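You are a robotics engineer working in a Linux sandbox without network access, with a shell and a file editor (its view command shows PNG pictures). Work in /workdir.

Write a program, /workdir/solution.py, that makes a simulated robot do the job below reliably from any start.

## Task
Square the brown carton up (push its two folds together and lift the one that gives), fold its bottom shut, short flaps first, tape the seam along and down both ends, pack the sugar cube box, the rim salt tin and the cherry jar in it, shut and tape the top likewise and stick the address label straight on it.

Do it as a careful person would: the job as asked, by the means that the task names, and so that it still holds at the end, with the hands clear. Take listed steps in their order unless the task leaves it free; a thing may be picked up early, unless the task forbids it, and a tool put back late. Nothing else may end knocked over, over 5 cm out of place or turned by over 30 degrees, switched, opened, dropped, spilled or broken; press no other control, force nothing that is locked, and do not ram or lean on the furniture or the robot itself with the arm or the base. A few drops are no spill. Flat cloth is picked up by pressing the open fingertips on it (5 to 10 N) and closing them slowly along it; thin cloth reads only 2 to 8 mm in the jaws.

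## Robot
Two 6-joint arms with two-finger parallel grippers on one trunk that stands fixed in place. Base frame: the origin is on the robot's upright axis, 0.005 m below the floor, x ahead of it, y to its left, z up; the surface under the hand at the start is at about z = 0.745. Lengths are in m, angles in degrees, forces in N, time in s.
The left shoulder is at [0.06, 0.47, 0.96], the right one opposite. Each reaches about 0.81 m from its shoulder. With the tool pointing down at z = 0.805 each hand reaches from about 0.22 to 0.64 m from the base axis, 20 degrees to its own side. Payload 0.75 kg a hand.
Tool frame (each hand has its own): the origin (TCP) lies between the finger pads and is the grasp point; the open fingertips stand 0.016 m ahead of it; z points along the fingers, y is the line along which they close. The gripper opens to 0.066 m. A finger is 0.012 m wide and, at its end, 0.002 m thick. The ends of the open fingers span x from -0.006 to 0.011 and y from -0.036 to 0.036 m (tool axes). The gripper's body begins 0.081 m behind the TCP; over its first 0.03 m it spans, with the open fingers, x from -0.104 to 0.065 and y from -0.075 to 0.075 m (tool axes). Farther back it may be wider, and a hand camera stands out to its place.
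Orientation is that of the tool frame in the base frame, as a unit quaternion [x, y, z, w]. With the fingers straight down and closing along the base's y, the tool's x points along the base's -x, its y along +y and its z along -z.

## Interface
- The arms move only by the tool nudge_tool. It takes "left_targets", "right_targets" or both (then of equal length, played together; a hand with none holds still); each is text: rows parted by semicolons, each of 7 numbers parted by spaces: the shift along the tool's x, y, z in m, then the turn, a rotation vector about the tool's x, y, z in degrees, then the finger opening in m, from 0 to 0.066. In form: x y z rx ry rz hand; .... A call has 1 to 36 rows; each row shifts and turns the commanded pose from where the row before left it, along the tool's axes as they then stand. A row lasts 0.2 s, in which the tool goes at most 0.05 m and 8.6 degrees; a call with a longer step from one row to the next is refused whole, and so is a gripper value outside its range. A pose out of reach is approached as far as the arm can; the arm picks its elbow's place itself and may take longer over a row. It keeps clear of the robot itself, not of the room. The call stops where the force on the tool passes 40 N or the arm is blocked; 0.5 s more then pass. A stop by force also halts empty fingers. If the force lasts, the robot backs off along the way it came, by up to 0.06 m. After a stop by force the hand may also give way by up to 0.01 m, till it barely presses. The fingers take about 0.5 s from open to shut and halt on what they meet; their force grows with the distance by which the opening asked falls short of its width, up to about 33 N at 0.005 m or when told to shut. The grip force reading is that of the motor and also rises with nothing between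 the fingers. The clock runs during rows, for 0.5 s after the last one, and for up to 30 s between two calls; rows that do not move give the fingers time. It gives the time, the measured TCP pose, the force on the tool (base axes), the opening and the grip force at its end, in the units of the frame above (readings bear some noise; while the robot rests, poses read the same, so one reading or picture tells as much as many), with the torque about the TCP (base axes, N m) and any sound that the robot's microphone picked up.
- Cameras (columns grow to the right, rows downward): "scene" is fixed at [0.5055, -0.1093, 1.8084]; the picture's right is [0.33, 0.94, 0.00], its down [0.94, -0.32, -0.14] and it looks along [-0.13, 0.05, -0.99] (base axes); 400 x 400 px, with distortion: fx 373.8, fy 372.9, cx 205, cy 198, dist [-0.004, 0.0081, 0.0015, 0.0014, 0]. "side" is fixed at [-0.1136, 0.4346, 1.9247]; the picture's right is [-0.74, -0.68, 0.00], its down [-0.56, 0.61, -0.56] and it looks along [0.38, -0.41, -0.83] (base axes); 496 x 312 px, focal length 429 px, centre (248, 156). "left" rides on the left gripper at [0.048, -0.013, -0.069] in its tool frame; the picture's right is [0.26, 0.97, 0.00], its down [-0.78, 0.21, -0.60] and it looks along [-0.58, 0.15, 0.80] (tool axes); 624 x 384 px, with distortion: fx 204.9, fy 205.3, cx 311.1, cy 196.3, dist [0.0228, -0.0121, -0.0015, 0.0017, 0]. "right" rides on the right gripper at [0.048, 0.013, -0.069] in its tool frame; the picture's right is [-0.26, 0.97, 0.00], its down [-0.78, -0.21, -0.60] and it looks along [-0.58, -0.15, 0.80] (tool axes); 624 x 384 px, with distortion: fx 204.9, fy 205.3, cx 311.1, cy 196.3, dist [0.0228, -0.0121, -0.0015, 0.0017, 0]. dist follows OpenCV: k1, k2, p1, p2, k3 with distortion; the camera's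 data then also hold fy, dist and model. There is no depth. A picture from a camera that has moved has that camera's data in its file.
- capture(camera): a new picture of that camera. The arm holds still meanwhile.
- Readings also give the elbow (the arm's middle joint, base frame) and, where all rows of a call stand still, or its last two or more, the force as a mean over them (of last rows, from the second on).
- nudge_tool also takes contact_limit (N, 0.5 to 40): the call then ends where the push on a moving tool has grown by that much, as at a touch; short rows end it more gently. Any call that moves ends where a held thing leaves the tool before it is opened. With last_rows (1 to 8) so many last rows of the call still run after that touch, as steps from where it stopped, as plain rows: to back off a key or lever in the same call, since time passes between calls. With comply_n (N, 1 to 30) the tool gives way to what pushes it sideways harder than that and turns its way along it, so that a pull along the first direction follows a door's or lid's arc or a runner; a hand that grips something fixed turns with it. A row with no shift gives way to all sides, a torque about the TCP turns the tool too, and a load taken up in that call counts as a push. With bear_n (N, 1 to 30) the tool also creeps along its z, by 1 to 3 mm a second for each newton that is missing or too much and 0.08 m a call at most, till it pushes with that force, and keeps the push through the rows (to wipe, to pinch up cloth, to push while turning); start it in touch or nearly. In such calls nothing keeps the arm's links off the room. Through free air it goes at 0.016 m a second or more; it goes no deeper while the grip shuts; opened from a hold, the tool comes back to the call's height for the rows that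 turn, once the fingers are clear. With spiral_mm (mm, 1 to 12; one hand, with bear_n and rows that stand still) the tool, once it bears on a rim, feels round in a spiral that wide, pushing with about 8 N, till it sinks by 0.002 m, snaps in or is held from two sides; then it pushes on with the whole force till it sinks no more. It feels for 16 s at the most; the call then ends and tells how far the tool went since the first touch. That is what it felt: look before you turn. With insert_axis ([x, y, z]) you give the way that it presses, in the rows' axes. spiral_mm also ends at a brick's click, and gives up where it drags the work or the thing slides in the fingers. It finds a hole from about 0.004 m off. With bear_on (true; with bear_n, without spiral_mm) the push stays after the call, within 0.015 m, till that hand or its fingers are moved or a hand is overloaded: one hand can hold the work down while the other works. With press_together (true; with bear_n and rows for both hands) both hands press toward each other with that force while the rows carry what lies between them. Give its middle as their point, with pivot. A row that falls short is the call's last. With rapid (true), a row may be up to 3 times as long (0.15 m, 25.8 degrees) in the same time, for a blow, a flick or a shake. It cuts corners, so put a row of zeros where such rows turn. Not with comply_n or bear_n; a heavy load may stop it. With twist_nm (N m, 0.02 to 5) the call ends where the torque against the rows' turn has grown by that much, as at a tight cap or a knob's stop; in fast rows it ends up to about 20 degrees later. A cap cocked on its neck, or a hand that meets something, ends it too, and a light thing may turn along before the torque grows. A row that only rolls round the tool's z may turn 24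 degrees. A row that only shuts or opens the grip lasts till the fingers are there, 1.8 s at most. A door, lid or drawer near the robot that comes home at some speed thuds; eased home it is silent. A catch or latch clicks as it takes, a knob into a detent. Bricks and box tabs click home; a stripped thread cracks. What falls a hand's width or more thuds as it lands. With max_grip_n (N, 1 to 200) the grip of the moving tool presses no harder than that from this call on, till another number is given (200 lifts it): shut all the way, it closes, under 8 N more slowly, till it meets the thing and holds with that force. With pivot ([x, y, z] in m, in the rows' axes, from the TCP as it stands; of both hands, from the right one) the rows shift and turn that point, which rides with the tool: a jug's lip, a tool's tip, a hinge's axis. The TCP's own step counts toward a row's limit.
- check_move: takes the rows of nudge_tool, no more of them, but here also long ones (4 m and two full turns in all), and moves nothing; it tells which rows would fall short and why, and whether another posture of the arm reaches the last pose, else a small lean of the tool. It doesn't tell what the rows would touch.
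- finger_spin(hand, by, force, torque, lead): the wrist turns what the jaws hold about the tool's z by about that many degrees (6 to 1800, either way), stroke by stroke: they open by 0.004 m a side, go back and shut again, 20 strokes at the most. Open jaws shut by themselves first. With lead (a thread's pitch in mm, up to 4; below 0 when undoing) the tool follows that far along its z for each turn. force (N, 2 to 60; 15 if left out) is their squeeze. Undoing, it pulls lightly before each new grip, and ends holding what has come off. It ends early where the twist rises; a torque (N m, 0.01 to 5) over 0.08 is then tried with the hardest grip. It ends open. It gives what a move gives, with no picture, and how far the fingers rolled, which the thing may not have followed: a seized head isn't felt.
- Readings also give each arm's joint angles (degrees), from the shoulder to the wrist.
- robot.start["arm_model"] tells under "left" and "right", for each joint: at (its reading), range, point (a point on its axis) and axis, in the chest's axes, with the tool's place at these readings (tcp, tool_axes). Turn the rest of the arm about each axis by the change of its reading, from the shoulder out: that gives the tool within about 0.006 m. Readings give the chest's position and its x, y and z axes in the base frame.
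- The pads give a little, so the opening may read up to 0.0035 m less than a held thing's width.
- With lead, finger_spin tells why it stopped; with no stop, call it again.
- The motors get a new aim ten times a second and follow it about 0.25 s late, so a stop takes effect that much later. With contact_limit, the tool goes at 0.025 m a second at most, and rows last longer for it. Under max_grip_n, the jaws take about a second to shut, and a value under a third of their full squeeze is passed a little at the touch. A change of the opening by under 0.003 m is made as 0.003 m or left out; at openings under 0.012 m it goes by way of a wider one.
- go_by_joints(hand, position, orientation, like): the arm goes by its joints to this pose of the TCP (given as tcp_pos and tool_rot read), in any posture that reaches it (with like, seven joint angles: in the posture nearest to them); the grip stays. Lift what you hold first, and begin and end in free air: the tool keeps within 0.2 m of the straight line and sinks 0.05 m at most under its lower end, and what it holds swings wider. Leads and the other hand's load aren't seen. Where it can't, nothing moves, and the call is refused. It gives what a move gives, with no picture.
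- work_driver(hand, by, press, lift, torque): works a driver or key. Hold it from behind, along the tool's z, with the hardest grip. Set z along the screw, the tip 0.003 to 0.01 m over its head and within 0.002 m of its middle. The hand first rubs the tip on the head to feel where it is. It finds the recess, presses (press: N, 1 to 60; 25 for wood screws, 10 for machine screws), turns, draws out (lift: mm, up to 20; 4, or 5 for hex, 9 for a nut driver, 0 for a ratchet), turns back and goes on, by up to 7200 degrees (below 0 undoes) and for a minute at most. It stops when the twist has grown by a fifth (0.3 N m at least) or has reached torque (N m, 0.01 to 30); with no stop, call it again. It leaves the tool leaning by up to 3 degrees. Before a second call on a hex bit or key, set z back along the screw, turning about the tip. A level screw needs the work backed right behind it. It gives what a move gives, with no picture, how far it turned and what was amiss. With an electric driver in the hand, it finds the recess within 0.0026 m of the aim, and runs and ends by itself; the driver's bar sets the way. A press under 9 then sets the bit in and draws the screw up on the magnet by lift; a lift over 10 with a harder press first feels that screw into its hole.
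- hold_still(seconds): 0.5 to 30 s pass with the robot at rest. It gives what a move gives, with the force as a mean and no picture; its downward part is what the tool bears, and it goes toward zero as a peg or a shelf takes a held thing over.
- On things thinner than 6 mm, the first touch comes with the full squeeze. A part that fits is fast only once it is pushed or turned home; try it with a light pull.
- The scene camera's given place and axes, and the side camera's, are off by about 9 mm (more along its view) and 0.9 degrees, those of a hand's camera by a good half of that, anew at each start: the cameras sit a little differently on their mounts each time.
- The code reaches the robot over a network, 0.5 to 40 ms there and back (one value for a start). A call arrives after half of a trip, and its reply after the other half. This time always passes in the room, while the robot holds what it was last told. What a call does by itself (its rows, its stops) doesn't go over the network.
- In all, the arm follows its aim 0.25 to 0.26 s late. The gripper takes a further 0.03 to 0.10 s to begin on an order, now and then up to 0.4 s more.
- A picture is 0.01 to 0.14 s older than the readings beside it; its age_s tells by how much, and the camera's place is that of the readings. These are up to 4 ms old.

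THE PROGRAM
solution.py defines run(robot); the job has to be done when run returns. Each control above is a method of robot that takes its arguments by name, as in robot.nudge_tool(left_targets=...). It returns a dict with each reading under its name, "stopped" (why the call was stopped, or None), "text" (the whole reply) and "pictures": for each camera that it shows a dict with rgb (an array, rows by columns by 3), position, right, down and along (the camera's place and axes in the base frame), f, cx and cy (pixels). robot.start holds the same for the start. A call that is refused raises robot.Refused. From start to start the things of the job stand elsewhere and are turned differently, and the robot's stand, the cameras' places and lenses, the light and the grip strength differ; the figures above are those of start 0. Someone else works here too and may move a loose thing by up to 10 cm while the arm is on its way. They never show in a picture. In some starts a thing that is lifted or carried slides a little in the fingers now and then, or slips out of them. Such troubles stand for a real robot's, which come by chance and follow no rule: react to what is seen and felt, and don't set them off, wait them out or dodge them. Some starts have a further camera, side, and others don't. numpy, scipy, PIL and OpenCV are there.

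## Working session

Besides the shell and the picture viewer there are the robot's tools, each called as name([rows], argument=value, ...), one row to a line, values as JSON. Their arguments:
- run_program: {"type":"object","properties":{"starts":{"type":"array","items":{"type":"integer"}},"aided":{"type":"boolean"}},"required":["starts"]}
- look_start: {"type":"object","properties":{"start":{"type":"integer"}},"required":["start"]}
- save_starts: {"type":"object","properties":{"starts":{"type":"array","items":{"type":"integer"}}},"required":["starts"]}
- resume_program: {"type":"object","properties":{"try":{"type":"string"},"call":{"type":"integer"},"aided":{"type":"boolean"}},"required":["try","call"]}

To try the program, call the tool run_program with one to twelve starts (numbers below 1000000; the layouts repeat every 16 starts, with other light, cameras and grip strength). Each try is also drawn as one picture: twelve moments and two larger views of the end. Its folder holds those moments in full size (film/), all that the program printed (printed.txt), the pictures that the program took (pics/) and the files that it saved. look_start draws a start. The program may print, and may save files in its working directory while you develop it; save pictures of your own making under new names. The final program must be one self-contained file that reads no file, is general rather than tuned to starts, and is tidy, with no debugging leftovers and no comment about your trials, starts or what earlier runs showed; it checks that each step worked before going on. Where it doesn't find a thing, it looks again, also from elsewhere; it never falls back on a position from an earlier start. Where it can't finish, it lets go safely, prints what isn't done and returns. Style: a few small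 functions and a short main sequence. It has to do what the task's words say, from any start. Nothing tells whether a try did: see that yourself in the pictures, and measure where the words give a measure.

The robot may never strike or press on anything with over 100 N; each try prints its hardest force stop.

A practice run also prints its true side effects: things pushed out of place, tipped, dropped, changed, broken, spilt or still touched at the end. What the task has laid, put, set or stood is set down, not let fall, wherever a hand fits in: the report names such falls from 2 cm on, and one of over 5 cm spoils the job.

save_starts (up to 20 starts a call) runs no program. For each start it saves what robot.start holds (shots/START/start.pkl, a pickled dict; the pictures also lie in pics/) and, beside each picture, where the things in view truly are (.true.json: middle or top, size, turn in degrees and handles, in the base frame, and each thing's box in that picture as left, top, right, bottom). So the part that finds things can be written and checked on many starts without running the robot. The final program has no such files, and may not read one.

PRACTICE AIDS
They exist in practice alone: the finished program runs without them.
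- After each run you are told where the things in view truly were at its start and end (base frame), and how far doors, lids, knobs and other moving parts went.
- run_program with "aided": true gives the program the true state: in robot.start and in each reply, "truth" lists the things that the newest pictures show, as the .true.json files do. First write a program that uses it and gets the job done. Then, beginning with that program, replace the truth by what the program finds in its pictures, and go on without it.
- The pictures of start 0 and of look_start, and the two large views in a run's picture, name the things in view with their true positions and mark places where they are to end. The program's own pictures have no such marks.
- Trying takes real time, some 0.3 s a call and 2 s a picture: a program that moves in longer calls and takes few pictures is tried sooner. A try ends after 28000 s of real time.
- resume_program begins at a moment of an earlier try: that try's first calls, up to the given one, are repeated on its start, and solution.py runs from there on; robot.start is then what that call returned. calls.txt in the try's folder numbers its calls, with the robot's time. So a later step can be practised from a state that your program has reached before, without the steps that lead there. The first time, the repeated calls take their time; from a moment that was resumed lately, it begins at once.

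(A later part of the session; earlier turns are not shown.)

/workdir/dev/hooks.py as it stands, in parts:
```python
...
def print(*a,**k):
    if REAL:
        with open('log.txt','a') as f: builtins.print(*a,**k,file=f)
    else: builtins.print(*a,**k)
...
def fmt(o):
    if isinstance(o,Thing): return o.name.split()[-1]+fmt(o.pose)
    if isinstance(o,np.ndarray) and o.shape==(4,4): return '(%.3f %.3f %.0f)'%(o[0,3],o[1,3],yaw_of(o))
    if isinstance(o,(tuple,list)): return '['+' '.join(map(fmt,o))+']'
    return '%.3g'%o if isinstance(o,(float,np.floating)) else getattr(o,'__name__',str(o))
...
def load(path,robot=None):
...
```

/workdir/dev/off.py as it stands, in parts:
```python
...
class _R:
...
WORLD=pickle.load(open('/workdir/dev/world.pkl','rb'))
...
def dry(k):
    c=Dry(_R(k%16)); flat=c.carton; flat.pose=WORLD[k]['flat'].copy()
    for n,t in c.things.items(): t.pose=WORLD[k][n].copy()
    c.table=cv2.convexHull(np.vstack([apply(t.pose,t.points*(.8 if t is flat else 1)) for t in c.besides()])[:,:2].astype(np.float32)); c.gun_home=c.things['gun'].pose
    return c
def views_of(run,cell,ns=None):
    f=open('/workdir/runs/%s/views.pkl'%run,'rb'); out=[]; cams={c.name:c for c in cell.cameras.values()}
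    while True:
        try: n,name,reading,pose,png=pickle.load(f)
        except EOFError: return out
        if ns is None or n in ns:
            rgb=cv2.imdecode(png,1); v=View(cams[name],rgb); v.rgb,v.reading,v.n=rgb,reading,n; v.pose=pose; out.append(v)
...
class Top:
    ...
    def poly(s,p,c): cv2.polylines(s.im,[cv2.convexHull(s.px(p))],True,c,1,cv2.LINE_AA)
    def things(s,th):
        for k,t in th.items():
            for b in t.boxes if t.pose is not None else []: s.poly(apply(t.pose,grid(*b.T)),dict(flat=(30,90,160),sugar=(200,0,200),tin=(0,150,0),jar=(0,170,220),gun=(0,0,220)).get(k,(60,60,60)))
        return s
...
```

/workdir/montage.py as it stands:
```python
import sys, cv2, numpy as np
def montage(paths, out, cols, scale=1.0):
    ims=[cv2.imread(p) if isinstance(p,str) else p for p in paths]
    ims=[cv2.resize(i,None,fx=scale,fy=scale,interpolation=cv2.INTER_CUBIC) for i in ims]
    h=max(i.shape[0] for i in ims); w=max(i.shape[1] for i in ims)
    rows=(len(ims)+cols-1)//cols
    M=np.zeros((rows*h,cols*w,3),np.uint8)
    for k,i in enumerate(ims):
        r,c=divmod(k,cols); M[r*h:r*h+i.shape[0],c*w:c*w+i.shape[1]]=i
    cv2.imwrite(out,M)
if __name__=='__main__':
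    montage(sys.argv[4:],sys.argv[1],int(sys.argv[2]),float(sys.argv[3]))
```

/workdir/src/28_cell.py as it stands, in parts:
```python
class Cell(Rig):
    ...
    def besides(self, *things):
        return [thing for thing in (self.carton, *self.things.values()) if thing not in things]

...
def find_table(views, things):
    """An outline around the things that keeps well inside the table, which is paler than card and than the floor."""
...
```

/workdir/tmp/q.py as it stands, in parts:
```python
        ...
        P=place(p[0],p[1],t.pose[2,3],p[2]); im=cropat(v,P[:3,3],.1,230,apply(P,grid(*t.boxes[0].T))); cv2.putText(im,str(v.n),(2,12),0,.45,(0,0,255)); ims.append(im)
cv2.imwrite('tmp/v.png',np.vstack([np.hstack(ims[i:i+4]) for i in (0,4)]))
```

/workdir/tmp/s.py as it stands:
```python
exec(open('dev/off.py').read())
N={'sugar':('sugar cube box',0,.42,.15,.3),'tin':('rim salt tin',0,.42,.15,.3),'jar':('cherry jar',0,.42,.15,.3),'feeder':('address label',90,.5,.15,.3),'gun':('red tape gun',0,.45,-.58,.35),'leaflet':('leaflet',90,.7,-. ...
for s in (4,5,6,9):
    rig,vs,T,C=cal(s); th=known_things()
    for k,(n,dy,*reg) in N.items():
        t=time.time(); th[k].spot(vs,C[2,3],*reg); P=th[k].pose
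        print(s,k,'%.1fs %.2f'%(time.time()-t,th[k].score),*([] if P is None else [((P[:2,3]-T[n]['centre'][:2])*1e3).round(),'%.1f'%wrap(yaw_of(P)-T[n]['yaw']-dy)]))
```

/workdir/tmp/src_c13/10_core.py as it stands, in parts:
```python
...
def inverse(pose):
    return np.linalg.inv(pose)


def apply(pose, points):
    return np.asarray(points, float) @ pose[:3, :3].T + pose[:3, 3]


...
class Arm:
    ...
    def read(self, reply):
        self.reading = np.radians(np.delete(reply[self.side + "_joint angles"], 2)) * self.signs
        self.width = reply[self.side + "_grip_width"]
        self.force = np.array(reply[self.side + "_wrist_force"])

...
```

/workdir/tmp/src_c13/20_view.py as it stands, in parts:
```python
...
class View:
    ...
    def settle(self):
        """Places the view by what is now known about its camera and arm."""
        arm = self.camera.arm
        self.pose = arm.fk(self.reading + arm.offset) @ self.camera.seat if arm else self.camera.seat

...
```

```bash
cd /workdir && cat src/60_pack.py src/90_main.py dev/off.py
```

```text
# ---------------------------------------------------------------- the goods

SLOTS = {"sugar": (0.001, [(0, 76), (180, 76)]), "tin": (-0.081, [(0, 115), (180, 53)]), "jar": (0.082, [(180, 115), (0, 53)])}


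def grasp_of(good, yaw, dip):
    return tips((0, 0, good.boxes[0, 1, 2] / 2 - 0.007), yaw, dip)


def bearings(good):
    """The directions from which a good fits between the fingers."""
    return (0, 180) if len(good.yaws) > 1 else range(0, 360, 30)


def reach_good(rig, side, good, yaw, dip, route, opening=OPEN):
    """Looks at a good from close by, and goes on to the first pose of a route."""
    arm = rig.arms[side]
    arm.grip = OPEN
    rig.park(rig.arms[1 - side])
    rig.enter({arm: [good.pose @ tips(0.12 * Z - 0.04 * heading(yaw), yaw, min(dip, 90)), *route]})
    rig.confirm(arm, good)
    arm.grip = opening
    rig.move({arm: [route[0] @ shift(z=-0.055), route[0]]})


def drag_good(rig, side, good, yaw, dip, end):
    """Slides a good over the table under the fingertips."""
    arm, (reach, _, height) = rig.arms[side], good.boxes[0, 1]
    poses = [between(good.pose, end, share) for share in np.linspace(0, 1, 5)]
    rig.fill(np.vstack([apply(pose, good.points) for pose in poses[1:]]))
    route = [pose @ tips(height * Z, yaw, dip) for pose in poses]
    reach_good(rig, side, good, yaw, dip, route, 2 * reach - 0.03)
    rig.bear(arm, 6)
    rig.move({arm: route}, step=0.007, degrees=3)
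    rig.bear(arm, 0)
    rig.move({arm: [shift(z=0.07) @ arm.aim]}, step=0.015)


def move_good(rig, side, good, yaw, dip, end, height):
    """Picks a good up, carries it at some height and sets it down."""
    arm, grasp, (length, width, _) = rig.arms[side], grasp_of(good, yaw, dip), 2 * good.boxes[0, 1]
    rig.stand([end[:3, 3]])

    def route():
        inward = 0.2 * (height - 0.085) * unit((arm.shoulder - good.pose[:3, 3]) * (1, 1, 0))
        return [pose @ grasp for pose in (shift(z=0.085) @ good.pose, shift(*inward + height * Z) @ good.pose, shift(z=height) @ end, end)]

    reach_good(rig, side, good, yaw, dip, [good.pose @ grasp, *route()])
    rig.jaws(arm, width - 0.014, 14)
    arm.taken = arm.q
    arm.load = 0.1, np.c_[apply(inverse(grasp), grid(np.array([0, -0.5, 0.5]) * (length - width), [0], [0.025])), [0.02] * 3]
    for pose in route():
        rig.holds(arm, width - 0.008, width + 0.006, good.name)
        rig.move({arm: [pose]}, step=0.012, degrees=4)
    arm.load = NO_LOAD
    rig.jaws(arm, width + 0.01)
    rig.move({arm: [shift(z=height) @ arm.aim]}, step=0.015)


def remove(rig, motion, *option):
    motion(rig, *option)


def removals(thing, end):
    """The motions, each with its option, that might take a loose thing to another place on the table."""
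    if thing.name == "tape gun":
        return [(shove_gun, thing, end, roll) for roll in (0, 180)]
    turns, end = ((0, 180), alike(end, thing.pose)) if len(thing.yaws) > 1 else ((0, -40, 40), end)
    lifts = [(move_good, side, thing, yaw, dip, end @ turn(Z, by), 0.085)
             for dip, yaw, side, by in itertools.product((90, 75, 62), bearings(thing), (0, 1), turns)]
    return lifts + [(drag_good, side, thing, yaw + 90, dip, end) for dip, yaw, side in itertools.product((90, 83), bearings(thing), (0, 1))]


def move_away(cell, thing, near, check, least=-0.004):
    """Moves a loose thing to the place nearest to a pose at which it passes a rehearsed check."""
    def move_it_away(rig, end):
        rig.fill(apply(end, thing.points))
        rig.stand([end[:3, 3]])
        check(rig, thing.at(end))
        rig.also(remove, removals(thing, end))

    ends = around(near, span(0.21, 0.03), span(0.09, 0.03), (0, -30, 30)[:len(thing.yaws)])
    end, = choose(cell, move_it_away, zip(ends), cell.besides(thing), least)
    perform(cell, remove, removals(thing, end), cell.besides(thing))
    thing.pose = end
    for arm in cell.arms:
        if not arm.push.any():
            cell.park(arm)


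def free(cell, thing, motion, options):
    """Slides a loose thing to where a motion can take it, unless it can as it lies."""
    if not possible(cell, motion, options(thing), cell.besides(thing), 0.003):
        move_away(cell, thing, thing.pose, lambda rig, moved: rig.also(motion, options(moved)))


def make_room(cell, motion, options):
    """Chooses an option for a motion of the carton. If all are cramped, loose things are moved out of the way."""
    options, loose = list(options), [cell.things[name] for name in ("gun", *SLOTS) if name in cell.things]
    option = possible(cell, motion, options, cell.besides(cell.carton), 0.003)
    if not option:
        option = choose(cell, motion, options, cell.besides(cell.carton, *loose))
        for thing in loose:
            least = min(0.005, rehearse(cell, motion, [option], [])[1] - 0.002)
            if not possible(cell, motion, [option], [thing], least):
                move_away(cell, thing, thing.pose, lambda rig, moved: rehearse(cell, motion, [option], [moved.grown()], least))
    return option


def pack(cell, name, least):
    """Puts a good in its place on the carton's floor."""
    carton, good, (x, leanings) = cell.carton, cell.things[name], SLOTS[name]
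    walls = Thing("walls", None, [np.sort(np.array(box) * (side, side, 1), 0) for side in (-1, 1) for box in (
        [(0.122, -WIDE, 0), (LONG, WIDE, 0.196)], [(-LONG, 0.087, 0), (LONG, WIDE, 0.2)])], None).at(carton.pose)
    things = [*cell.besides(good, carton), walls]

    def ways(good):
        return [(side, good, yaw, dip, carton.pose @ place(x, 0, 0.009, facing - yaw), 0.23)
                for (facing, dip), side, yaw in itertools.product(leanings, (1, 0), bearings(good))]

    if not possible(cell, move_good, ways(good), things, least):
        handy = place(0.3, 0.03, good.pose[2, 3], 90 * (len(good.yaws) > 1))
        move_away(cell, good, handy, lambda rig, moved: rig.also(move_good, ways(moved), things), least)
    perform(cell, move_good, ways(good), things)
    del cell.things[name]
    cell.locate(carton)


def pack_all(cell):
    """Packs the goods in turn. One that cannot be got at waits for the others; then the carton is slid aside, then the good itself."""
    def lifts(good):
        return itertools.product((0, 1), [good], bearings(good), (90, 75), [good.pose], [0.085])

    def stand_aside(rig, carton):
        require(carton.pose[1, 3] < -0.235, "the carton is near the goods")

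    for i, least in enumerate((0.004, 0.004, 0.004, 0.001, -0.004)):
        for name in [name for name in SLOTS if name in cell.things]:
            with contextlib.suppress(Cramped):
                if i == 2:
                    bring_carton(cell, ACROSS, stand_aside)
                if i > 2:
                    free(cell, cell.things[name], move_good, lifts)
                pack(cell, name, least)
    require(SLOTS.keys().isdisjoint(cell.things), "there is no room to take a good")


# ---------------------------------------------------------------- the job

JOB = [("square the carton up", square_up),
       ("fold its bottom shut", stand_on_end, crease, place_for_taping, shut),
       ("tape the bottom", tape),
       ("pack the goods", turn_upright, pack_all),
       ("fold the top shut", crease, place_for_taping, shut),
       ("tape the top", tape),
       ("stick the label on", label),
       ("put the tape gun back", return_gun)]


def attempt(cell, step):
    """Tries a step up to five times, letting go and looking again in between."""
    for _ in range(4):
        with contextlib.suppress(Failed):
            return step(cell)
        arms = [cell.right] if step is tape else cell.arms[::-1]
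        cell.let_go(*arms)
        require(all(arm.load is NO_LOAD for arm in arms), "a hand cannot set its load down")
        cell.locate(cell.carton, arms=arms)
    step(cell)


def run(robot):
    cell, remaining = Cell(robot), list(JOB)
    try:
        survey(cell)
        while remaining:
            for step in remaining[0][1:]:
                attempt(cell, step)
            remaining.pop(0)
    except Failed as trouble:
        print("Stopped because %s. Not done: %s." % (trouble, ", ".join(words for words, *_ in remaining)))
    cell.let_go(cell.right, cell.left)
import os; os.environ["OMP_NUM_THREADS"]="1"; os.environ["OPENBLAS_NUM_THREADS"]="1"
import sys,pickle,glob
for f in sorted(glob.glob('/workdir/src/*.py'))+['/workdir/dev/hooks.py']: exec(compile(open(f).read(),f,'exec'))
sys.path.insert(0,'/workdir')
from montage import montage
class _R:
    Refused=KeyError; n=0; T={}; H=[]
    def __init__(s,k=4): s.start=pickle.load(open('/workdir/shots/%d/start.pkl'%k,'rb'))
WORLD=pickle.load(open('/workdir/dev/world.pkl','rb'))
class Dry(Cell):
    def play(s,paths,**o):
        worst=1
        for i in range(max(map(len,paths.values()))):
            B=[]
            for a in s.arms:
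                q=paths[a][min(i,len(paths[a])-1)] if a in paths else a.q; P=a.chain(q)[1]
                B.append(np.r_[a.balls(q),np.c_[np.linspace(P[3],P[2],8)[5:],[.035]*3],np.c_[np.linspace(P[0],P[2],6),[.035]*6]])
            worst=min(worst,(np.linalg.norm(B[0][:,None,:3]-B[1][:,:3],axis=2)-B[0][:,3:]-B[1][:,3]).min())
        if worst<.012: print('!ARMS %s %.0f'%([(x.name,x.lineno) for x in traceback.extract_stack() if x.name not in('play','move','<module>','rise','swing','enter','bear','jaws')][-1],worst*1e3),end='; ')
        for a,p in paths.items(): Dry.land(s,a,p[-1])
    def trace(s,routes,step,degrees):
        P=super().trace(routes,step,degrees)
        for a,p in P.items():
            q=np.degrees([a.q]+p); m=np.abs(q[:,4]).min()
            if m<3.5 and np.ptp(q[:,3])+50*(q[0,4]*q[-1,4]<0)>40: print('!SING %s %s q4 %d/%d/%d q3 %d/%d'%([(x.name,x.lineno) for x in traceback.extract_stack() if x.name not in('trace','move','<module>','bear','feel')][-1],a.side[0],q[0,4],m,q[-1,4],q[0,3],q[-1,3]),end='; ')
        return P
    def look(s,*a): return []
    def shows(s,m): return 'not cell.shows' not in traceback.extract_stack()[-2].line
    def land(s,a,q): a.goal=a.reading=q-a.offset
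    def jump(s,a,q): s.land(a,q); return True
    def wait(s): pass
    def confirm(s,*a): pass
    def holds(s,*a): pass
    feel=Rehearsal.feel; touch_table=Rehearsal.touch_table
    def locate(s,*shapes,arms=None):
        s.watch(arms or s.arms,apply(shapes[0].pose,.06*Z),0.37); s.carton=shapes[0]; return s.carton
def dry(k):
    c=Dry(_R(k%16)); flat=c.carton; flat.pose=WORLD[k]['flat'].copy()
    for n,t in c.things.items(): t.pose=WORLD[k][n].copy()
    c.table=cv2.convexHull(np.vstack([apply(t.pose,t.points*(.8 if t is flat else 1)) for t in c.besides()])[:,:2].astype(np.float32)); c.gun_home=c.things['gun'].pose
    return c
def views_of(run,cell,ns=None):
    f=open('/workdir/runs/%s/views.pkl'%run,'rb'); out=[]; cams={c.name:c for c in cell.cameras.values()}
    while True:
        try: n,name,reading,pose,png=pickle.load(f)
        except EOFError: return out
        if ns is None or n in ns:
            rgb=cv2.imdecode(png,1); v=View(cams[name],rgb); v.rgb,v.reading,v.n=rgb,reading,n; v.pose=pose; out.append(v)
def rectify(v,T,xr,yr,res=.001):
    xs=np.arange(*xr,res); ys=np.arange(*yr,res)[::-1]; G=np.stack(np.meshgrid(xs,ys),-1); uv=v.project(apply(T,np.dstack([G,0*G[...,0]]))).astype(np.float32)
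    im=cv2.remap(v.rgb[...,::-1].copy(),uv[...,0],uv[...,1],cv2.INTER_CUBIC)
    for x in np.arange(np.ceil(xr[0]/.02),xr[1]/.02):
        for y in np.arange(np.ceil(yr[0]/.02),yr[1]/.02): cv2.drawMarker(im,(int(round((x*.02-xr[0])/res)),int(round((ys[0]-y*.02)/res))),(255,0,0),cv2.MARKER_CROSS,11 if x==y==0 else 3)
    return im
def cropat(v,p,r,size=120,pts=None):
    u=v.project(np.array([p]))[0]; k=r*v.camera.focal[0]/np.linalg.norm(p-v.pose[:3,3])*(1+.5*np.sum(((u-v.camera.centre)/v.camera.focal)**2)); s=size/2/k
    M=np.array([[s,0,size/2-s*u[0]],[0,s,size/2-s*u[1]]]); im=cv2.warpAffine(v.rgb[...,::-1].copy(),M,(size,size),flags=cv2.INTER_CUBIC)
    if pts is not None:
        for q in v.project(pts): cv2.circle(im,tuple((M@np.r_[q,1]).round().clip(-999,999).astype(int)),1,(255,0,0),-1)
    return im
class Top:
    def __init__(s,k=240,txt=''):
        s.k=k; s.im=np.full((int(k*.95),int(k*1.3),3),255,np.uint8); s.poly(np.array([[0,-.65,0],[.18,-.65,0],[.18,.65,0],[0,.65,0]]),(150,150,150))
        for x in np.arange(0,1,.1):
            for y in np.arange(-.8,.5,.1): cv2.circle(s.im,tuple(s.px(np.array([[x,y]]))[0]),int(abs(y)<.01),(120,120,120),-1)
        for y in (-.47,.47): cv2.circle(s.im,tuple(s.px(np.array([[.06,y]]))[0]),4,(0,0,0),-1)
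        cv2.putText(s.im,txt,(2,12),0,.45,(0,0,0)); cv2.rectangle(s.im,(0,0),s.im.shape[1::-1],(0,0,0))
    def px(s,p): return np.c_[(.48-p[:,1])*s.k,(.95-p[:,0])*s.k].round().astype(np.int32)
    def poly(s,p,c): cv2.polylines(s.im,[cv2.convexHull(s.px(p))],True,c,1,cv2.LINE_AA)
    def things(s,th):
        for k,t in th.items():
            for b in t.boxes if t.pose is not None else []: s.poly(apply(t.pose,grid(*b.T)),dict(flat=(30,90,160),sugar=(200,0,200),tin=(0,150,0),jar=(0,170,220),gun=(0,0,220)).get(k,(60,60,60)))
        return s
def why(cell,motion,option,things):
    names=['base']+[t.name.split()[-1] for t in things for b in t.boxes]; worst={}
    class W(Rehearsal):
        def leave(s,room): s.k=getattr(s,'k','joint'); worst[s.k]=min(worst.get(s.k,1),room); s.k='joint'
        def avoid(s,*a): s.k='avoid'; super().avoid(*a)
        def stand(s,p): s.k='table'; super().stand(p)
        def also(s,m,*a): s.k=m.__name__; super().also(m,*a)
        def fill(s,points,radii=0.):
            out=np.abs(points@s.frames[:,:3,:3].transpose(0,2,1)+s.frames[:,None,:3,3])-s.halves; d=np.linalg.norm(np.maximum(out,0),axis=2)+np.minimum(out.max(2),0)-radii
            for n,row in zip(names,d): j=row.argmin(); s.k=n+('/r%d'%(radii[j]*1e3) if np.ndim(radii) else '/box'); s.leave(row[j])
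    try: motion(W(cell,things,-1),*option)
    except Failed as e: worst[str(e)]=-1
    return ' '.join('%s=%d'%(k,v*1e3) for k,v in sorted(worst.items(),key=lambda kv:kv[1]) if v<.011)
def choose(cell,motion,options,things,*a):
    t=time.time(); options,o2=itertools.tee(options)
    try: o=_choose(cell,motion,options,things,*a)
    except Failed: o=next(o2); print('NO',motion.__name__,fmt(o),why(cell,motion,o,things)); raise
    print('%s %.0fs'%(motion.__name__,time.time()-t),fmt(o).replace('carton',''),why(cell,motion,o,things),end='; '); return o

def survey_of(run):
    k=int(run.split('start')[1]); c=Cell(_R(k))
    if run[:3]=='056':
        ds,T=pickle.load(open('/workdir/runs/%s/views.pkl'%run,'rb')); cams={a and a.side:k for a,k in c.cameras.items()}; vs=[]
        for d in ds: v=View(cams[d['arm']],d['rgb']); v.rgb=d['rgb']; v.reading=d.get('reading'); v.settle(); vs.append(v)
        return c,vs
    vs=views_of(run,c,range(38)); [v.settle() for v in vs]; return c,vs
def dryload(path):
    c=load(path,_R()); c.__class__=Dry; c.look=lambda *a:[]; return c
def upto(k,n,quiet=True):
    import io
    c=dry(k); fs=[f for _,*g in JOB for f in g]
    with contextlib.redirect_stdout(io.StringIO()):
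        for f in fs[:n]: f(c)
    return c
```

```bash
cd /workdir && cat dev/hooks.py dev/rr.py; cat tmp/p.py par.sh po.sh g.sh; cat src/20_view.py src/25_eyes.py
```

```text
# ================= DEV HOOKS
import pickle, os, sys, traceback, time, builtins
np.set_printoptions(precision=3, suppress=True, linewidth=220)
REAL='/runs/' in os.getcwd()
def print(*a,**k):
    if REAL:
        with open('log.txt','a') as f: builtins.print(*a,**k,file=f)
    else: builtins.print(*a,**k)
class Spy:
    def __init__(s, robot): s.r=robot; s.start=robot.start; s.Refused=robot.Refused; s.n=0; s.H=[]; s.T={}; s.seen(robot.start); s.t=0
    def seen(s,o):
        for t in o.get('truth') or []: s.T[t['name']]=dict(t,n=s.n)
    def __getattr__(s,name):
        f=getattr(s.r,name)
        def call(**kw):
            try: o=f(**kw)
            except s.Refused as e: s.refused=getattr(s.__dict__,'refused',0)+1; raise
            s.n+=1; s.seen(o); s.H+=['%d:'%s.n+l[7:11] for l in o['text'].split('\n') if l.startswith('heard')]; s.t=o.get('time_s',s.t)
            ex=[l for l in o['text'].split('\n') if not l.startswith(('left_','right_','chest','time_s','taken','left joints','right joints','stops so','stopped in','heard: rip','heard: snap'))]
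            if ex or o['stopped']: print('  #%d'%s.n,name,o['stopped'],' | '.join(ex)[:260])
            return o
        return call
def fmt(o):
    if isinstance(o,Thing): return o.name.split()[-1]+fmt(o.pose)
    if isinstance(o,np.ndarray) and o.shape==(4,4): return '(%.3f %.3f %.0f)'%(o[0,3],o[1,3],yaw_of(o))
    if isinstance(o,(tuple,list)): return '['+' '.join(map(fmt,o))+']'
    return '%.3g'%o if isinstance(o,(float,np.floating)) else getattr(o,'__name__',str(o))
def show(rig,*arms,tag=''):
    for a in arms: print('#%d %s %s at'%(rig.robot.n,tag,a.side[0]),a.pose[:3,3],'err',((a.pose-a.aim)[:3,3]*1e3).round(1),'w %.4f'%a.width)
_possible=possible
def possible(cell,motion,options,things,least):
    t=time.time(); o=_possible(cell,motion,options,things,least)
    if o: r=Rehearsal(cell,things,-1); motion(r,*o)
    print(' ?%s %.0fs'%(motion.__name__,time.time()-t),*([fmt(o).replace('carton',''),why(cell,motion,o,things) if 'why' in globals() else 'room %.0f'%(r.room*1e3)] if o else ['no']),end=';'); return o
_choose=choose
def choose(cell,motion,options,things,*a):
    t=time.time(); o=_choose(cell,motion,options,things,*a); r=Rehearsal(cell,things,-1); motion(r,*o)
    print(' plan %s %.0fs room %.0f'%(motion.__name__,time.time()-t,r.room*1e3),fmt(o)); return o
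def true_frame(T,age=99999,now=0):
    g=lambda n:(lambda t:t if t and now-t['n']<age else None)(T.get('brown carton '+n if n else 'brown carton'))
    th=[g(n)['now'] for n in('left wall','right wall') if g(n)]+[180-g(n)['now'] for n in ['back wall'] if g(n)]; th=np.radians(th[0]) if th else np.pi/2
    w=np.array([np.cos(th),np.sin(th),0]); n=np.array([np.sin(th),-np.cos(th),0])
    M={'front':(-.085*w-.002*Y,-Y,.0555),'back':(.085*w+.002*Y,Y,.0555),'left':(-.12*X-.002*n,-n,.0515),'right':(.12*X+.002*n,n,.0515)}; a=[];b=[]
    for k,(p,o,h) in M.items():
        t=g('' if k=='front' else k+' wall')
        if t: a.append(p); b.append(t['centre'])
        for e,s in(('bottom',1),('top',-1)):
            t=g('%s %s flap'%(k,e))
            if t: a.append(p+s*h*Z); b.append(t['pivot'])
    if len(a)<3: return None,0,''
    a,b=np.array(a),np.array(b); R_=Rotation.align_vectors(b-b.mean(0),a-a.mean(0))[0].as_matrix(); K=shift(*(b.mean(0)-R_@a.mean(0))); K[:3,:3]=R_
    fl=' | '.join(' '.join('%d'%g('%s %s flap'%(k,e))['now'] if g('%s %s flap'%(k,e)) else '?' for k in('left','right','front','back')) for e in('bottom','top'))
    return K,np.degrees(th),fl
def report(cell,tag,age=4):
    r=cell.robot; K,th,fl=true_frame(r.T,age,r.n); c=cell.carton; txt=''
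    if K is not None:
        if isinstance(c,Carton):
            E=inverse(c.pose)@K; d=E[:3,3]-c.stance[:3,3]; txt='err %s yaw %.1f roll %.0f tilt %.1f'%((d*1e3).round(),yaw_of(E),np.degrees(np.arctan2(E[2,1],E[2,2])),np.degrees(E[2,0]))
        else:
            t=r.T['brown carton']; txt='err %s yaw %.1f'%(((apply(inverse(c.pose),t['centre'])-[0,0,.002])*1e3).round(),t['yaw']+90-yaw_of(c.pose))
        txt+=' th %.0f fl %s'%(th,fl)
    print('#%d'%r.n,tag,txt,*r.H); r.H=[]
def fingers(cell,tag,*arms):
    if not(REAL and isinstance(cell,Cell)): return
    r=cell.robot; r.capture(camera='side' if 'side' in CAMS else 'scene'); K,th,fl=true_frame(r.T,1,r.n)
    if K is None: return print(tag,'unseen')
    E=inverse(cell.carton.pose)@K
    print('#%d'%r.n,tag,'roll %.0f th %.0f'%(np.degrees(np.arctan2(E[2,1],E[2,2])),th),*['%s%s f%.0f'%(a.side[0],(apply(inverse(K)@a.pose,[(0,s*a.width/2,.016) for s in ((-1,1) if a.width>.005 else [0])])*1e3).round().ravel(),np.linalg.norm(a.force)) for a in arms],'lag %.0f'%(1e3*sum(abs((a.aim-a.pose)[:3,3]@K[:3,0]) for a in arms)))
def truth_locate(cell,*shapes,**k):
    if not REAL: cell.carton=shapes[0]; return shapes[0]
    r=cell.robot; r.capture(camera='side' if 'side' in CAMS else 'scene'); K,th,fl=true_frame(r.T,1,r.n); c=min(shapes,key=lambda s:abs(abs(K[2,2])-abs(s.stance[2,2])))
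    c.pose=place(*K[:2,3],c.pose[2,3],yaw_of(K)); cell.carton=c; report(cell,'TL',1); return c
def peek(cell,tag='',*arms):
    if REAL and isinstance(cell,Cell):
        cell.robot.capture(camera='side' if 'side' in CAMS else 'scene'); report(cell,'  '+tag+' '+' '.join(a.side[0]+str((((inverse(cell.carton.pose)@a.pose)-(inverse(cell.carton.pose)@a.aim))[:3,3]*1e3).round()) for a in arms),1)
_play=Rig.play
def play(s,paths,**o):
    def tr():
        if REAL:
            with open('trace.txt','a') as f: builtins.print(s.robot.n,[x.name for x in traceback.extract_stack() if x.name not in('play','tr','move','<module>')][-1][:12],*['%s%s e%s f%s w%.1f'%(a.side[0],(a.pose[:3,3]*1e3).round().astype(int),((a.pose-a.aim)[:3,3]*1e3).round(1),a.force.round().astype(int),a.width*1e3) for a in s.arms if a in paths or np.abs(a.pose-a.aim)[:3,3].max()>.004],file=f)
            with open('joints.pkl','ab') as f: pickle.dump([(s.robot.n,a.side,a.goal,a.reading,a.drift,a.force,a.offset,a.load[0],a.push) for a in paths],f)
    try: _play(s,paths,**o)
    finally: tr()
Rig.play=play
_touch=Cell.touch_table
def touch_table(s,a): z=a.shoulder[2]; _touch(s,a); print('  touch %s %.1f'%(a.side[0],(z-a.shoulder[2])*1e3),end='')
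Cell.touch_table=touch_table
CAMS=[]; HITS=[]
_fit=fit_carton
def fit_carton(v,c): o=_fit(v,c); HITS.append(int(o[2])); return o
_locate=Cell.locate
def locate(cell,*shapes,**k):
    HITS.clear(); was=shapes[0].pose
    try: return _locate(cell,*shapes,**k)
    finally: save(cell,'loc%d'%cell.robot.n,0); report(cell,'LOC %s moved %s skew %.0f hits %s'%(fmt(cell.carton.pose),fmt(inverse(was)@cell.carton.pose),getattr(cell.carton,'skew',0),HITS))
Cell.locate=locate
_shows=Cell.shows
def shows(s,m): o=_shows(s,m); print('  shows %.2f'%search.score); return o
Cell.shows=shows
_search=search
def search(*a): o=_search(*a); search.score=o[1]; return o
_spot=Thing.spot
TRUE={'flat carton':('brown carton',90),'label feeder':('address label',90),'tape gun':('red tape gun',0),'leaflet':('leaflet',90)}
def spot(s,views,near,reach,*a):
    ok=_spot(s,views,near,reach,*a); n,dy=TRUE.get(s.name,(s.name,0)); t=SPY[0].T.get(n) if SPY else None
    print('  spot',s.name.split()[-1],'%.2f'%search.score,fmt(s.pose) if ok else 'NO',*([((s.pose[:2,3]-t['centre'][:2])*1e3).round(),'%.0f'%wrap(yaw_of(s.pose)-t['yaw']-dy) if len(s.yaws)>1 else ''] if t and ok else []),end=';' if reach>.21 else '\n'); return ok
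Thing.spot=spot; SPY=[]
_look=Camera.look
def look(s,robot):
    rgb=robot.capture(camera=s.name)['pictures'][s.name]['rgb']; v=View(s,rgb)
    if REAL:
        with open('views.pkl','ab') as f: pickle.dump((robot.n,s.name,v.reading,v.pose,cv2.imencode('.png',rgb)[1]),f)
    return v
Camera.look=look
class _P(pickle.Pickler):
    def persistent_id(s,o): return o.__name__ if isinstance(o,type) and o in (Cell,Arm,Camera,Thing,Carton) else 'robot' if isinstance(o,(Spy,View)) else None
class _U(pickle.Unpickler):
    def persistent_load(s,n): return globals().get(n)
def save(cell,name,say=1):
    if REAL: _P(open(name+'.pkl','wb')).dump((cell.robot.n,list(CAMS),cell))
    if REAL and say: print('SAVED',name,'@',cell.robot.n,'t %.0f real %.0f'%(cell.robot.t,time.time()-T0))
def load(path,robot=None):
    n,cams,cell=_U(open('/workdir/runs/'+path+'.pkl','rb')).load(); CAMS[:]=cams; cell.robot=robot
    if robot: robot.n=n
    c=cell.carton; cell.views=[]
    if isinstance(c,Carton): cell.carton=Carton(c.pose,c.roll,*c.ends); cell.carton.skew=c.skew
    fresh={t.name:t for t in known_things().values()}
    for t in cell.besides():
        if t.name in fresh: t.marks,t.boxes,t.yaws=fresh[t.name].marks,fresh[t.name].boxes,fresh[t.name].yaws
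    return cell
T0=time.time()
def steps(robot,path,*todo):
    cell=begin(robot,path)
    try:
        for f in todo: f(cell); save(cell,'%s%d'%(f.__name__.strip('<>'),cell.robot.n))
    except Failed as e: print('FAILED',e,[f.name for f in traceback.extract_tb(e.__traceback__)][1:]); peek(cell); save(cell,'fail')
def begin(robot,path=None):
    spy=Spy(robot); SPY[:]=[spy]
    if path: return load(path,spy)
    CAMS[:]=list(robot.start['pictures']); return Cell(spy)
def probe(cell,tag,a):
    if not REAL: return False
    I=inverse(cell.carton.pose); e=I[:3,:3]@(a.pose-a.aim)[:3,3]
    peek(cell,'%s F%s rot%s'%(tag,(I[:3,:3]@a.force).round(),np.degrees(rotvec(I@a.pose@inverse(I@a.aim))).round()),a); return np.linalg.norm(e)>.012
def gun_true(cell,tag=''):
    if not(REAL and isinstance(cell,Cell)): return
    r=cell.robot
    for cam in ['side']*('side' in CAMS)+['scene','right']:
        r.capture(camera=cam); t=r.T.get('red tape gun')
        if t and t['n']==r.n: break
    else: return print('gun unseen')
    I=GUN_GRASP@inverse(cell.right.pose); a=apply(I,t['centre']); d=a-apply(I,t['handles'][0])
    S=GUN_GRASP@cell.right.held; print('#%d gun'%r.n,tag,'believed',(apply(S,(0,0,.029))*1e3).round(),'%.1f'%np.degrees(np.arcsin(S[2,0])),'true',(a*1e3).round(),'in %.1f out %.1f w %.1f'%(np.degrees(np.arctan2(d[1],np.hypot(d[0],d[2])))-11.2,np.degrees(np.arctan2(d[2],d[0])),cell.right.width*1e3))
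def good_true(cell,tag,good,pose):
    if not(REAL and isinstance(cell,Cell)): return
    r=cell.robot
    for cam in ['side']*('side' in CAMS)+['right','left','scene']:
        r.capture(camera=cam); t=r.T.get(good.name)
        if t and t['n']==r.n: return print('#%d'%r.n,tag,good.name[-3:],((apply(inverse(pose),t['centre'])-good.boxes[0].mean(0))*1e3).round(),'yaw %.0f'%wrap(t['yaw']-yaw_of(pose)),'w',*['%.1f'%(a.width*1e3) for a in cell.arms],*r.H)
        if not r.T: return
    print(tag,'unseen')
_move=Rig.move
def move(s,routes,*a,**k):
    _move(s,routes,*a,**k)
    if REAL and isinstance(s,Cell):
        fr=sys._getframe(1); n=fr.f_code.co_name
        if n in('reach','open_flat','bend_past_square','press_front_flap','run_tape') or n=='crease_short_flaps' and routes is fr.f_locals['folding']: peek(s,n[:6],*routes)
        if n=='carry' and len(routes[s.left])>1: fingers(s,'carried',*s.arms)
Rig.move=move
_feel=Cell.feel
def feel(s,steps,*a):
    o=_feel(s,steps,*a)
    if sys._getframe(1).f_code.co_name=='carry': fingers(s,'felt',*s.arms)
    return o
Cell.feel=feel
def _after(name,g):
    f=globals()[name]
    def h(*a): o=f(*a); g(*a); return o
    h.__name__=name; globals()[name]=h
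_after('check_gun',gun_true); _after('move_good',lambda r,s,g,y,d,e,h:good_true(r,'left',g,e)); _after('drag_good',lambda r,s,g,y,d,e:good_true(r,'dragged',g,e))
def _logged(f):
    def g(cell):
        try: f(cell)
        except Failed as e:
            print('\nFAILED',e,[x.name for x in traceback.extract_tb(e.__traceback__)][1:]); peek(cell); save(cell,'fail%d'%cell.robot.n); raise
        save(cell,'%s%d'%(f.__name__,cell.robot.n))
    return g
_names={f.__name__ for _,*fs in JOB for f in fs}|{'survey'}
for _n in _names: globals()[_n]=_logged(globals()[_n])
JOB=[(w,*[globals()[f.__name__] for f in fs]) for w,*fs in JOB]
_run=run
def run(robot):
    spy=Spy(robot); SPY[:]=[spy]; CAMS[:]=list(robot.start['pictures']); _run(spy)
exec(open('dev/off.py').read())
for k in map(int,sys.argv[1:]):
    c=dry(k); print('\n==',k,end=' '); t0=time.time()
    try:
        for _,*fs in JOB:
            for f in fs: f(c)
        print('OK %d'%(time.time()-t0))
    except Failed as e: print('FAIL',e,[x.name for x in traceback.extract_tb(e.__traceback__)][1:])
cd /workdir; P=$1; shift; L=${@:-0 1 2 3 4 5 6 7 8 9 10 11 12 13 14 15 23 25 31 33 41 58}; rm -f tmp/o_*.txt; echo $L | tr ' ' '\n' | xargs -P2 -I{} sh -c "python3 $P {} > tmp/o_{}.txt 2>&1"; for k in $L; do cat tmp/o_$k.txt; done
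cd /workdir; grep -v "^$" tmp/o.txt | python3 -c "
import sys,re
for blk in sys.stdin.read().split('== ')[1:]:
    k=blk.split()[0]; out=[]
    for it in re.split(r'[;\n]',blk[len(k):]):
        it=it.strip(); m=[int(x) for x in re.findall(r'=(-?\d+)',it)]; t=re.findall(r' (\d+)s ',it)
        if (m and min(m)<${1:-6}) or it.startswith(('FAIL','NO','OK','!')) or 'drag' in it or 'Error' in it or (t and int(t[0])>25): out.append(re.sub(r'\b0\.','.',it)[:130])
    print(k,'; '.join(out))"
# g.sh path 'step,step' [extra code]
cd /workdir; printf '%b\ndef go(c):\n    for f in (%s,): f(c)\ndef run(robot): steps(robot,"%s",%s)\n' "$3" "$2" "$1" "$2" > dev/rg.py; if [ -n "$DRY" ]; then sh d.sh rg $1; else sh b.sh rg; fi


# ---------------------------------------------------------------- cameras

class Camera:
    """A camera, its seat (on the tool, or in the room if it has no arm) and the tone in which it shows card."""

    def __init__(self, name, start, arm=None):
        data = start["pictures"][name]
        self.name, self.arm, self.card = name, arm, None
        self.focal = np.array([data["f"], data.get("fy", data["f"])])
        self.centre = np.array([data["cx"], data["cy"]]) - 0.5
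        self.dist = np.array(data.get("dist", np.zeros(5)), float)
        self.seat = shift(*data["position"])
        self.seat[:3, :3] = Rotation.from_matrix(np.column_stack([data["right"], data["down"], data["along"]])).as_matrix()
        if arm:
            self.seat = inverse(arm.pose) @ self.seat

    def look(self, robot):
        return View(self, robot.capture(camera=self.name)["pictures"][self.name]["rgb"])


class View:
    """One picture, as logarithms of its colours, and the place it was taken from."""

    def __init__(self, camera, rgb):
        self.camera = camera
        self.tone = np.log(cv2.GaussianBlur(rgb.astype(np.float32), (0, 0), 0.8) + 6)
        self.reading = camera.arm and camera.arm.reading
        self.settle()

    def settle(self):
        """Places the view by what is now known about its camera and arm."""
        arm = self.camera.arm
        self.pose = arm.fk(self.reading + arm.offset) @ self.camera.seat if arm else self.camera.seat

    @cached_property
    def figure(self):
        """How much each pixel looks like what is sought: card, unless set otherwise. What looks like the robot stays unknown."""
        relative = self.tone - self.camera.card
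        card = np.clip(1 + (relative[..., 0] - relative[..., 2]) / 0.36, -0.1, 1.1)
        dark = ((relative[..., 0] < -0.55) & (card < 0.45)).astype(np.uint8)
        card[cv2.dilate(cv2.erode(dark, np.ones((5, 5))), np.ones((9, 9))) > 0] = np.nan
        return card

    def project(self, points):
        x, y, z = np.moveaxis((points - self.pose[:3, 3]) @ self.pose[:3, :3], -1, 0)
        x, y = np.where(z > 0.01, (x, y), 9) / np.maximum(z, 0.01)
        k1, k2, p1, p2, k3 = self.camera.dist
        r = np.minimum(x * x + y * y, 4)
        gain = 1 + r * (k1 + r * (k2 + r * k3)) + 2 * np.clip(p1 * y + p2 * x, -0.1, 0.1)
        return np.stack([x * gain + p2 * r, y * gain + p1 * r], -1) * self.camera.focal + self.camera.centre


def sample(image, pixels):
    """The image's values at any array of pixels; not a number outside it."""
    flat = np.clip(pixels, -9, 9999).astype(np.float32).reshape(-1, pixels.shape[-2], 2)
    values = cv2.remap(image, flat, None, cv2.INTER_LINEAR, borderValue=(np.nan,) * 4)
    return values.reshape(pixels.shape[:-1] + image.shape[2:])


def outline(view, corners):
    """Points along the silhouette of a convex body, as mixes of its corners, with their outward normals."""
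    rays = corners - view.pose[:3, 3]
    ahead = unit(np.sum(rays / np.linalg.norm(rays, axis=1)[:, None], 0))
    across = np.linalg.svd([ahead])[2][1:]
    ring = cv2.convexHull((rays @ across.T / np.maximum(rays @ ahead, 1e-3)[:, None]).astype(np.float32), returnPoints=False)[:, 0]
    single, mixes, steps = np.eye(len(corners)), [], []
    lengths = np.linalg.norm(corners[ring] - corners[np.roll(ring, 1)], axis=1)
    for a, b, count in zip(ring, np.roll(ring, 1), lengths // min(0.012, 0.9 * lengths.max())):
        for share in np.linspace(0.05, 0.95, int(count)):
            mixes.append(single[a] + share * (single[b] - single[a]))
            steps.append(0.001 * unit(corners[b] - corners[a]))
    points = np.array(mixes) @ corners
    pixels = view.project(points)
    normals = (view.project(points + steps) - pixels)[:, ::-1] * (1, -1)
    outward = pixels - view.project(0.99 * points + 0.01 * corners.mean(0))
    normals *= (np.sign(np.sum(normals * outward, 1)) / (np.linalg.norm(normals, axis=1) + 1e-9))[:, None]
    return np.array(mixes), pixels, normals


def figure_edges(view, corners, reach):
    """Where the figure ends in a picture, within `reach` pixels of the body's expected silhouette."""
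    mixes, pixels, normals = outline(view, corners)
    steps = np.arange(-reach - 3, reach + 3.1, 0.5)
    profiles = sample(view.figure, pixels[:, None] + normals[:, None] * steps[:, None])
    falls = np.nan_to_num(sliding_window_view(profiles, 13, axis=1) @ np.sign(np.arange(6, -7, -1)) / 6)
    best = np.argmax(falls - 0.15 * np.abs(steps[6:-6]) / max(reach, 10), 1)
    seen = falls.max(1) > 0.5
    return mixes[seen], (pixels + normals * steps[6:-6][best, None])[seen], normals[seen]


def fit_edges(views, body, spread, reaches, further=list):
    """Fits the numbers that `body` turns into corners to the figure's edges. Gives them, and how many edge points agree."""
    guess = np.zeros(len(spread))
    for reach in reaches:
        found = [figure_edges(view, body(guess * spread), reach) for view in views]

        def misses(trial):
            corners = body(trial * spread)
            return [np.sum((view.project(mixes @ corners) - pixels) * normals, 1)
                    for view, (mixes, pixels, normals) in zip(views, found)]

        def costs(trial):
            miss = np.hstack(misses(trial)) / max(0.7, reach / 6)
            return np.r_[np.sign(miss) * np.sqrt(np.log1p(miss ** 2)), trial, further()]

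        guess = least_squares(costs, guess, max_nfev=8).x
    return guess * spread, np.sum(np.abs(np.hstack(misses(guess))) < 2)


# ---------------------------------------------------------------- finding things by their looks

WARM, RED, GREEN, YELLOW, BRIGHT = np.array([[1, 0, -1], [1, -1, 0], [-1, 1, 0], [0, 1, -1], [0, 1, 0]], np.float32)
ROUND = [np.nan]


def ring(radius, z, x=0.0, y=0.0, count=16):
    angles = np.arange(count) * 2 * np.pi / count
    return np.c_[x + radius * np.cos(angles), y + radius * np.sin(angles), np.full(count, z)]


def arc(radius, z, degrees):
    return np.array([radius * heading(yaw) + z * Z for yaw in np.linspace(-degrees, degrees, 9)])


def line(x0, x1, y, z, count=8):
    return np.linspace((x0, y, z), (x1, y, z), count)


def border(x0, x1, y0, y1, z, gap):
    """Points just inside the sides of a level rectangle, and points just outside them."""
    xs, ys = np.linspace(x0, x1, 7)[1:-1], np.linspace(y0, y1, 7)[1:-1]
    return [np.array([(x, y, z) for x in xs for y in (y0 - out, y1 + out)] + [(x, y, z) for y in ys for x in (x0 - out, x1 + out)])
            for out in (-gap, gap)]


def likeness(views, marks, spots, floor):
    """How well the best views show a thing at each spot (x, y, yaw), from 0 to 1.

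    A mark is two rows of points on the thing, the colour in which the first should exceed the second
    (None: any), and by how much. The marks of a round thing turn to face each view."""
    scores = np.ones((len(views), len(spots)))
    for score, view in zip(scores, views):
        facing = np.arctan2(view.pose[1, 3] - spots[:, 1:2], view.pose[0, 3] - spots[:, :1])
        yaws = np.where(np.isnan(spots[:, 2:]), facing, np.radians(spots[:, 2:]))
        alive, cos, sin = np.arange(len(spots)), np.cos(yaws), np.sin(yaws)
        for inner, outer, colour, contrast in marks:
            x, y, z = np.r_[inner, outer].T
            for i in np.array_split(alive, 1 + len(alive) // 2000) if len(alive) else []:
                points = [spots[i, :1] + cos[i] * x - sin[i] * y, spots[i, 1:2] + sin[i] * x + cos[i] * y, floor + z + 0 * cos[i]]
                tones = sample(view.tone, view.project(np.stack(points, -1)))
                step = np.nan_to_num(tones[:, :len(inner)] - tones[:, len(inner):])
                step = np.abs(step).max(-1) if colour is None else step @ colour
                score[i] *= np.tanh(np.maximum(1.25 * step / contrast - 0.25, 0)).mean(1)
            alive = np.flatnonzero(score)
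    return np.sort(scores ** (1 / len(marks)), 0)[-3:].mean(0)


def search(views, marks, floor, xs, ys, yaws):
    """The pose at which a thing shows best in a region, and its likeness there. The first two marks guide the search."""
    spots = grid(xs, ys, yaws)
    scores = likeness(views, marks[:2], spots, floor)
    around = grid(*[(axis[1] - axis[0]) * np.array([-1, 0, 1]) if len(axis) > 1 else [0] for axis in (xs, ys, yaws)])
    for keep, scale in ((400, 0.33), (40, 0.33), (20, 0.2), (10, 0.12), (5, 0.07), (3, 0.04)):
        spots = (spots[np.argsort(scores)[-keep:], None] + scale * around).reshape(-1, 3)
        scores = likeness(views, marks, spots, floor)
    x, y, yaw = spots[np.argmax(scores)]
    return place(x, y, floor, np.nan_to_num(yaw)), scores.max()


# ---------------------------------------------------------------- the survey

SURVEY = [((0.37, 0.12, 1.1, -90, 90, -60), (0.42, -0.34, 1.11, -40, 50, 30)),
          ((0.3, 0.06, 1.03, -30, 80, -30), (0.43, -0.46, 1.0, 0, 100, 90)),
          ((0.26, 0.21, 1.02, -50, 90, -60), (0.28, -0.28, 0.99, 20, 90, 30)),
          ((0.27, 0.08, 1.03, -30, 30, 90), (0.31, -0.31, 1.0, 0, 60, -30)),
          ((0.39, 0.23, 1.09, -40, 100, 60), (0.41, -0.37, 0.99, -10, 30, -90)),
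          ((0.26, 0.07, 0.96, -70, 80, 90), (0.44, -0.33, 1.06, 50, 100, -60)),
          ((0.43, 0.02, 0.97, -70, 50, 60), (0.28, -0.44, 1.0, 90, 30, 90)),
          ((0.38, 0.23, 0.98, -70, 50, -30), (0.26, -0.53, 1.06, 20, 50, 0))]
FINGER_CORNERS = np.array([(0.0067, -0.0339, 0.016), (0.0067, 0.0339, 0.016)])


def finger_corners(views):
    """The pixels at which a hand's camera shows the far corners of its open fingertips."""
    view = views[0]
    brightest = np.exp(np.max([view.tone[..., 0] for view in views], 0))
    hand = view.pose @ inverse(view.camera.seat)
    corners = []
    for corner in FINGER_CORNERS:
        expected, beyond = view.project(apply(hand, [corner, corner * (1.07, 0.99, 1.06)]))
        pixels = (expected + grid(np.arange(-36, 37), np.arange(-36, 37))).astype(int)
        values = brightest[pixels[:, 1], pixels[:, 0]]
        dark = pixels[values < np.percentile(values, [1, 80]) @ (0.6, 0.4)]
        ahead = dark @ unit(beyond - expected)
        corners.append(dark[ahead > ahead.max() - 1].mean(0))
    return np.array(corners)


def calibrate(views, rough):
    """Learns the errors of all cameras and joints from the flat carton's outline. Gives its exact place."""
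    albums = {view.camera: [other for other in views if other.camera is view.camera] for view in views}
    inside = apply(rough, grid(np.linspace(-0.11, 0.11, 12), np.linspace(-0.25, 0.08, 16), [0]))
    for camera, album in albums.items():
        tones = np.vstack([sample(view.tone, view.project(inside)) for view in album])
        camera.card = np.median(tones[tones @ WARM > 0.38], 0)
    seats = {camera: camera.seat for camera in albums}
    fingers = {album[0]: finger_corners(album) for camera, album in albums.items() if camera.arm}

    def body(numbers):
        for camera, errors in zip(albums, numbers[4:].reshape(-1, 12)):
            camera.seat = seats[camera] @ twist(errors[:6])
            if camera.arm:
                camera.arm.offset = errors[6:]
        for view in views:
            view.settle()
        return apply(rough @ place(*numbers[:4]), FLAT)

    def finger_misses():
        return 3 * np.ravel([view.project(apply(view.pose @ inverse(view.camera.seat), FINGER_CORNERS)) - pixels
                             for view, pixels in fingers.items()])

    on_arm = (0.008, 0.008, 0.012, 0.012, 0.012, 0.012, 0.02, 0.012, 0.012, 0.06, 0.03, 0.03)
    fixed = (0.008, 0.008, 0.015, 0.02, 0.02, 0.02, 0, 0, 0, 0, 0, 0)
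    spread = np.hstack([(0.1, 0.1, 0.005, 20)] + [on_arm if camera.arm else fixed for camera in albums])
    numbers, _ = fit_edges(views, body, spread, (36, 24, 14, 8, 5, 4), finger_misses)
    body(numbers)
    return rough @ place(*numbers[:4])
```

```bash
cd /workdir && cat > tmp/tb.py <<'E'
exec(open('dev/off.py').read())
runs={0:'115_0',1:'100_1',2:'114_18',3:'105_3',4:'102_20',5:'115_37',6:'115_6',7:'115_7',8:'114_24',9:'115_9',10:'100_10',11:'105_27',12:'115_28',13:'102_29',14:'115_14',15:'115_15',23:'115_23',31:'114_31',41:'115_41'}
TB={}; ims=[]
for k,r in runs.items():
    run=r.replace('_','_start'); p=sorted(glob.glob('runs/%s/survey*.pkl'%run))[0]
    c=load(p[5:-4],_R()); vs=views_of(run,c,range(38)); [v.settle() for v in vs]
    TB[k]=find_table(vs,c.besides())
for k in (25,33,58):
    D=WORLD[k]['leaflet']@inverse(WORLD[k%16]['leaflet']); print(k,fmt(D),[fmt(WORLD[k][n]@inverse(WORLD[k%16][n])) for n in ('flat','gun','feeder')])
    t=TB[k%16][:,0]; TB[k]=apply(D,np.c_[t,0*t[:,0]])[:,None,:2].astype(np.float32)
pickle.dump(TB,open('dev/tables.pkl','wb'))
for k in TB:
    c=dry(k); T=Top(200,str(k)).things(dict(c.things,flat=c.carton)); T.poly(TB[k][:,0],(255,0,0)); ims.append(T.im)
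ims+=[ims[0]*0]*2
cv2.imwrite('tmp/v.png',np.vstack([np.hstack(ims[i:i+6]) for i in range(0,24,6)]))
E
python3 tmp/tb.py
```

```text
25 (0.050 -0.008 0) ['(0.050 -0.008 -0)', '(0.050 -0.008 -0)', '(0.050 -0.008 0)']
33 (0.052 -0.048 0) ['(0.052 -0.048 -0)', '(0.052 -0.048 0)', '(0.052 -0.048 -0)']
58 (0.052 -0.049 -0) ['(0.052 -0.049 0)', '(0.052 -0.049 -0)', '(0.052 -0.049 -0)']
```

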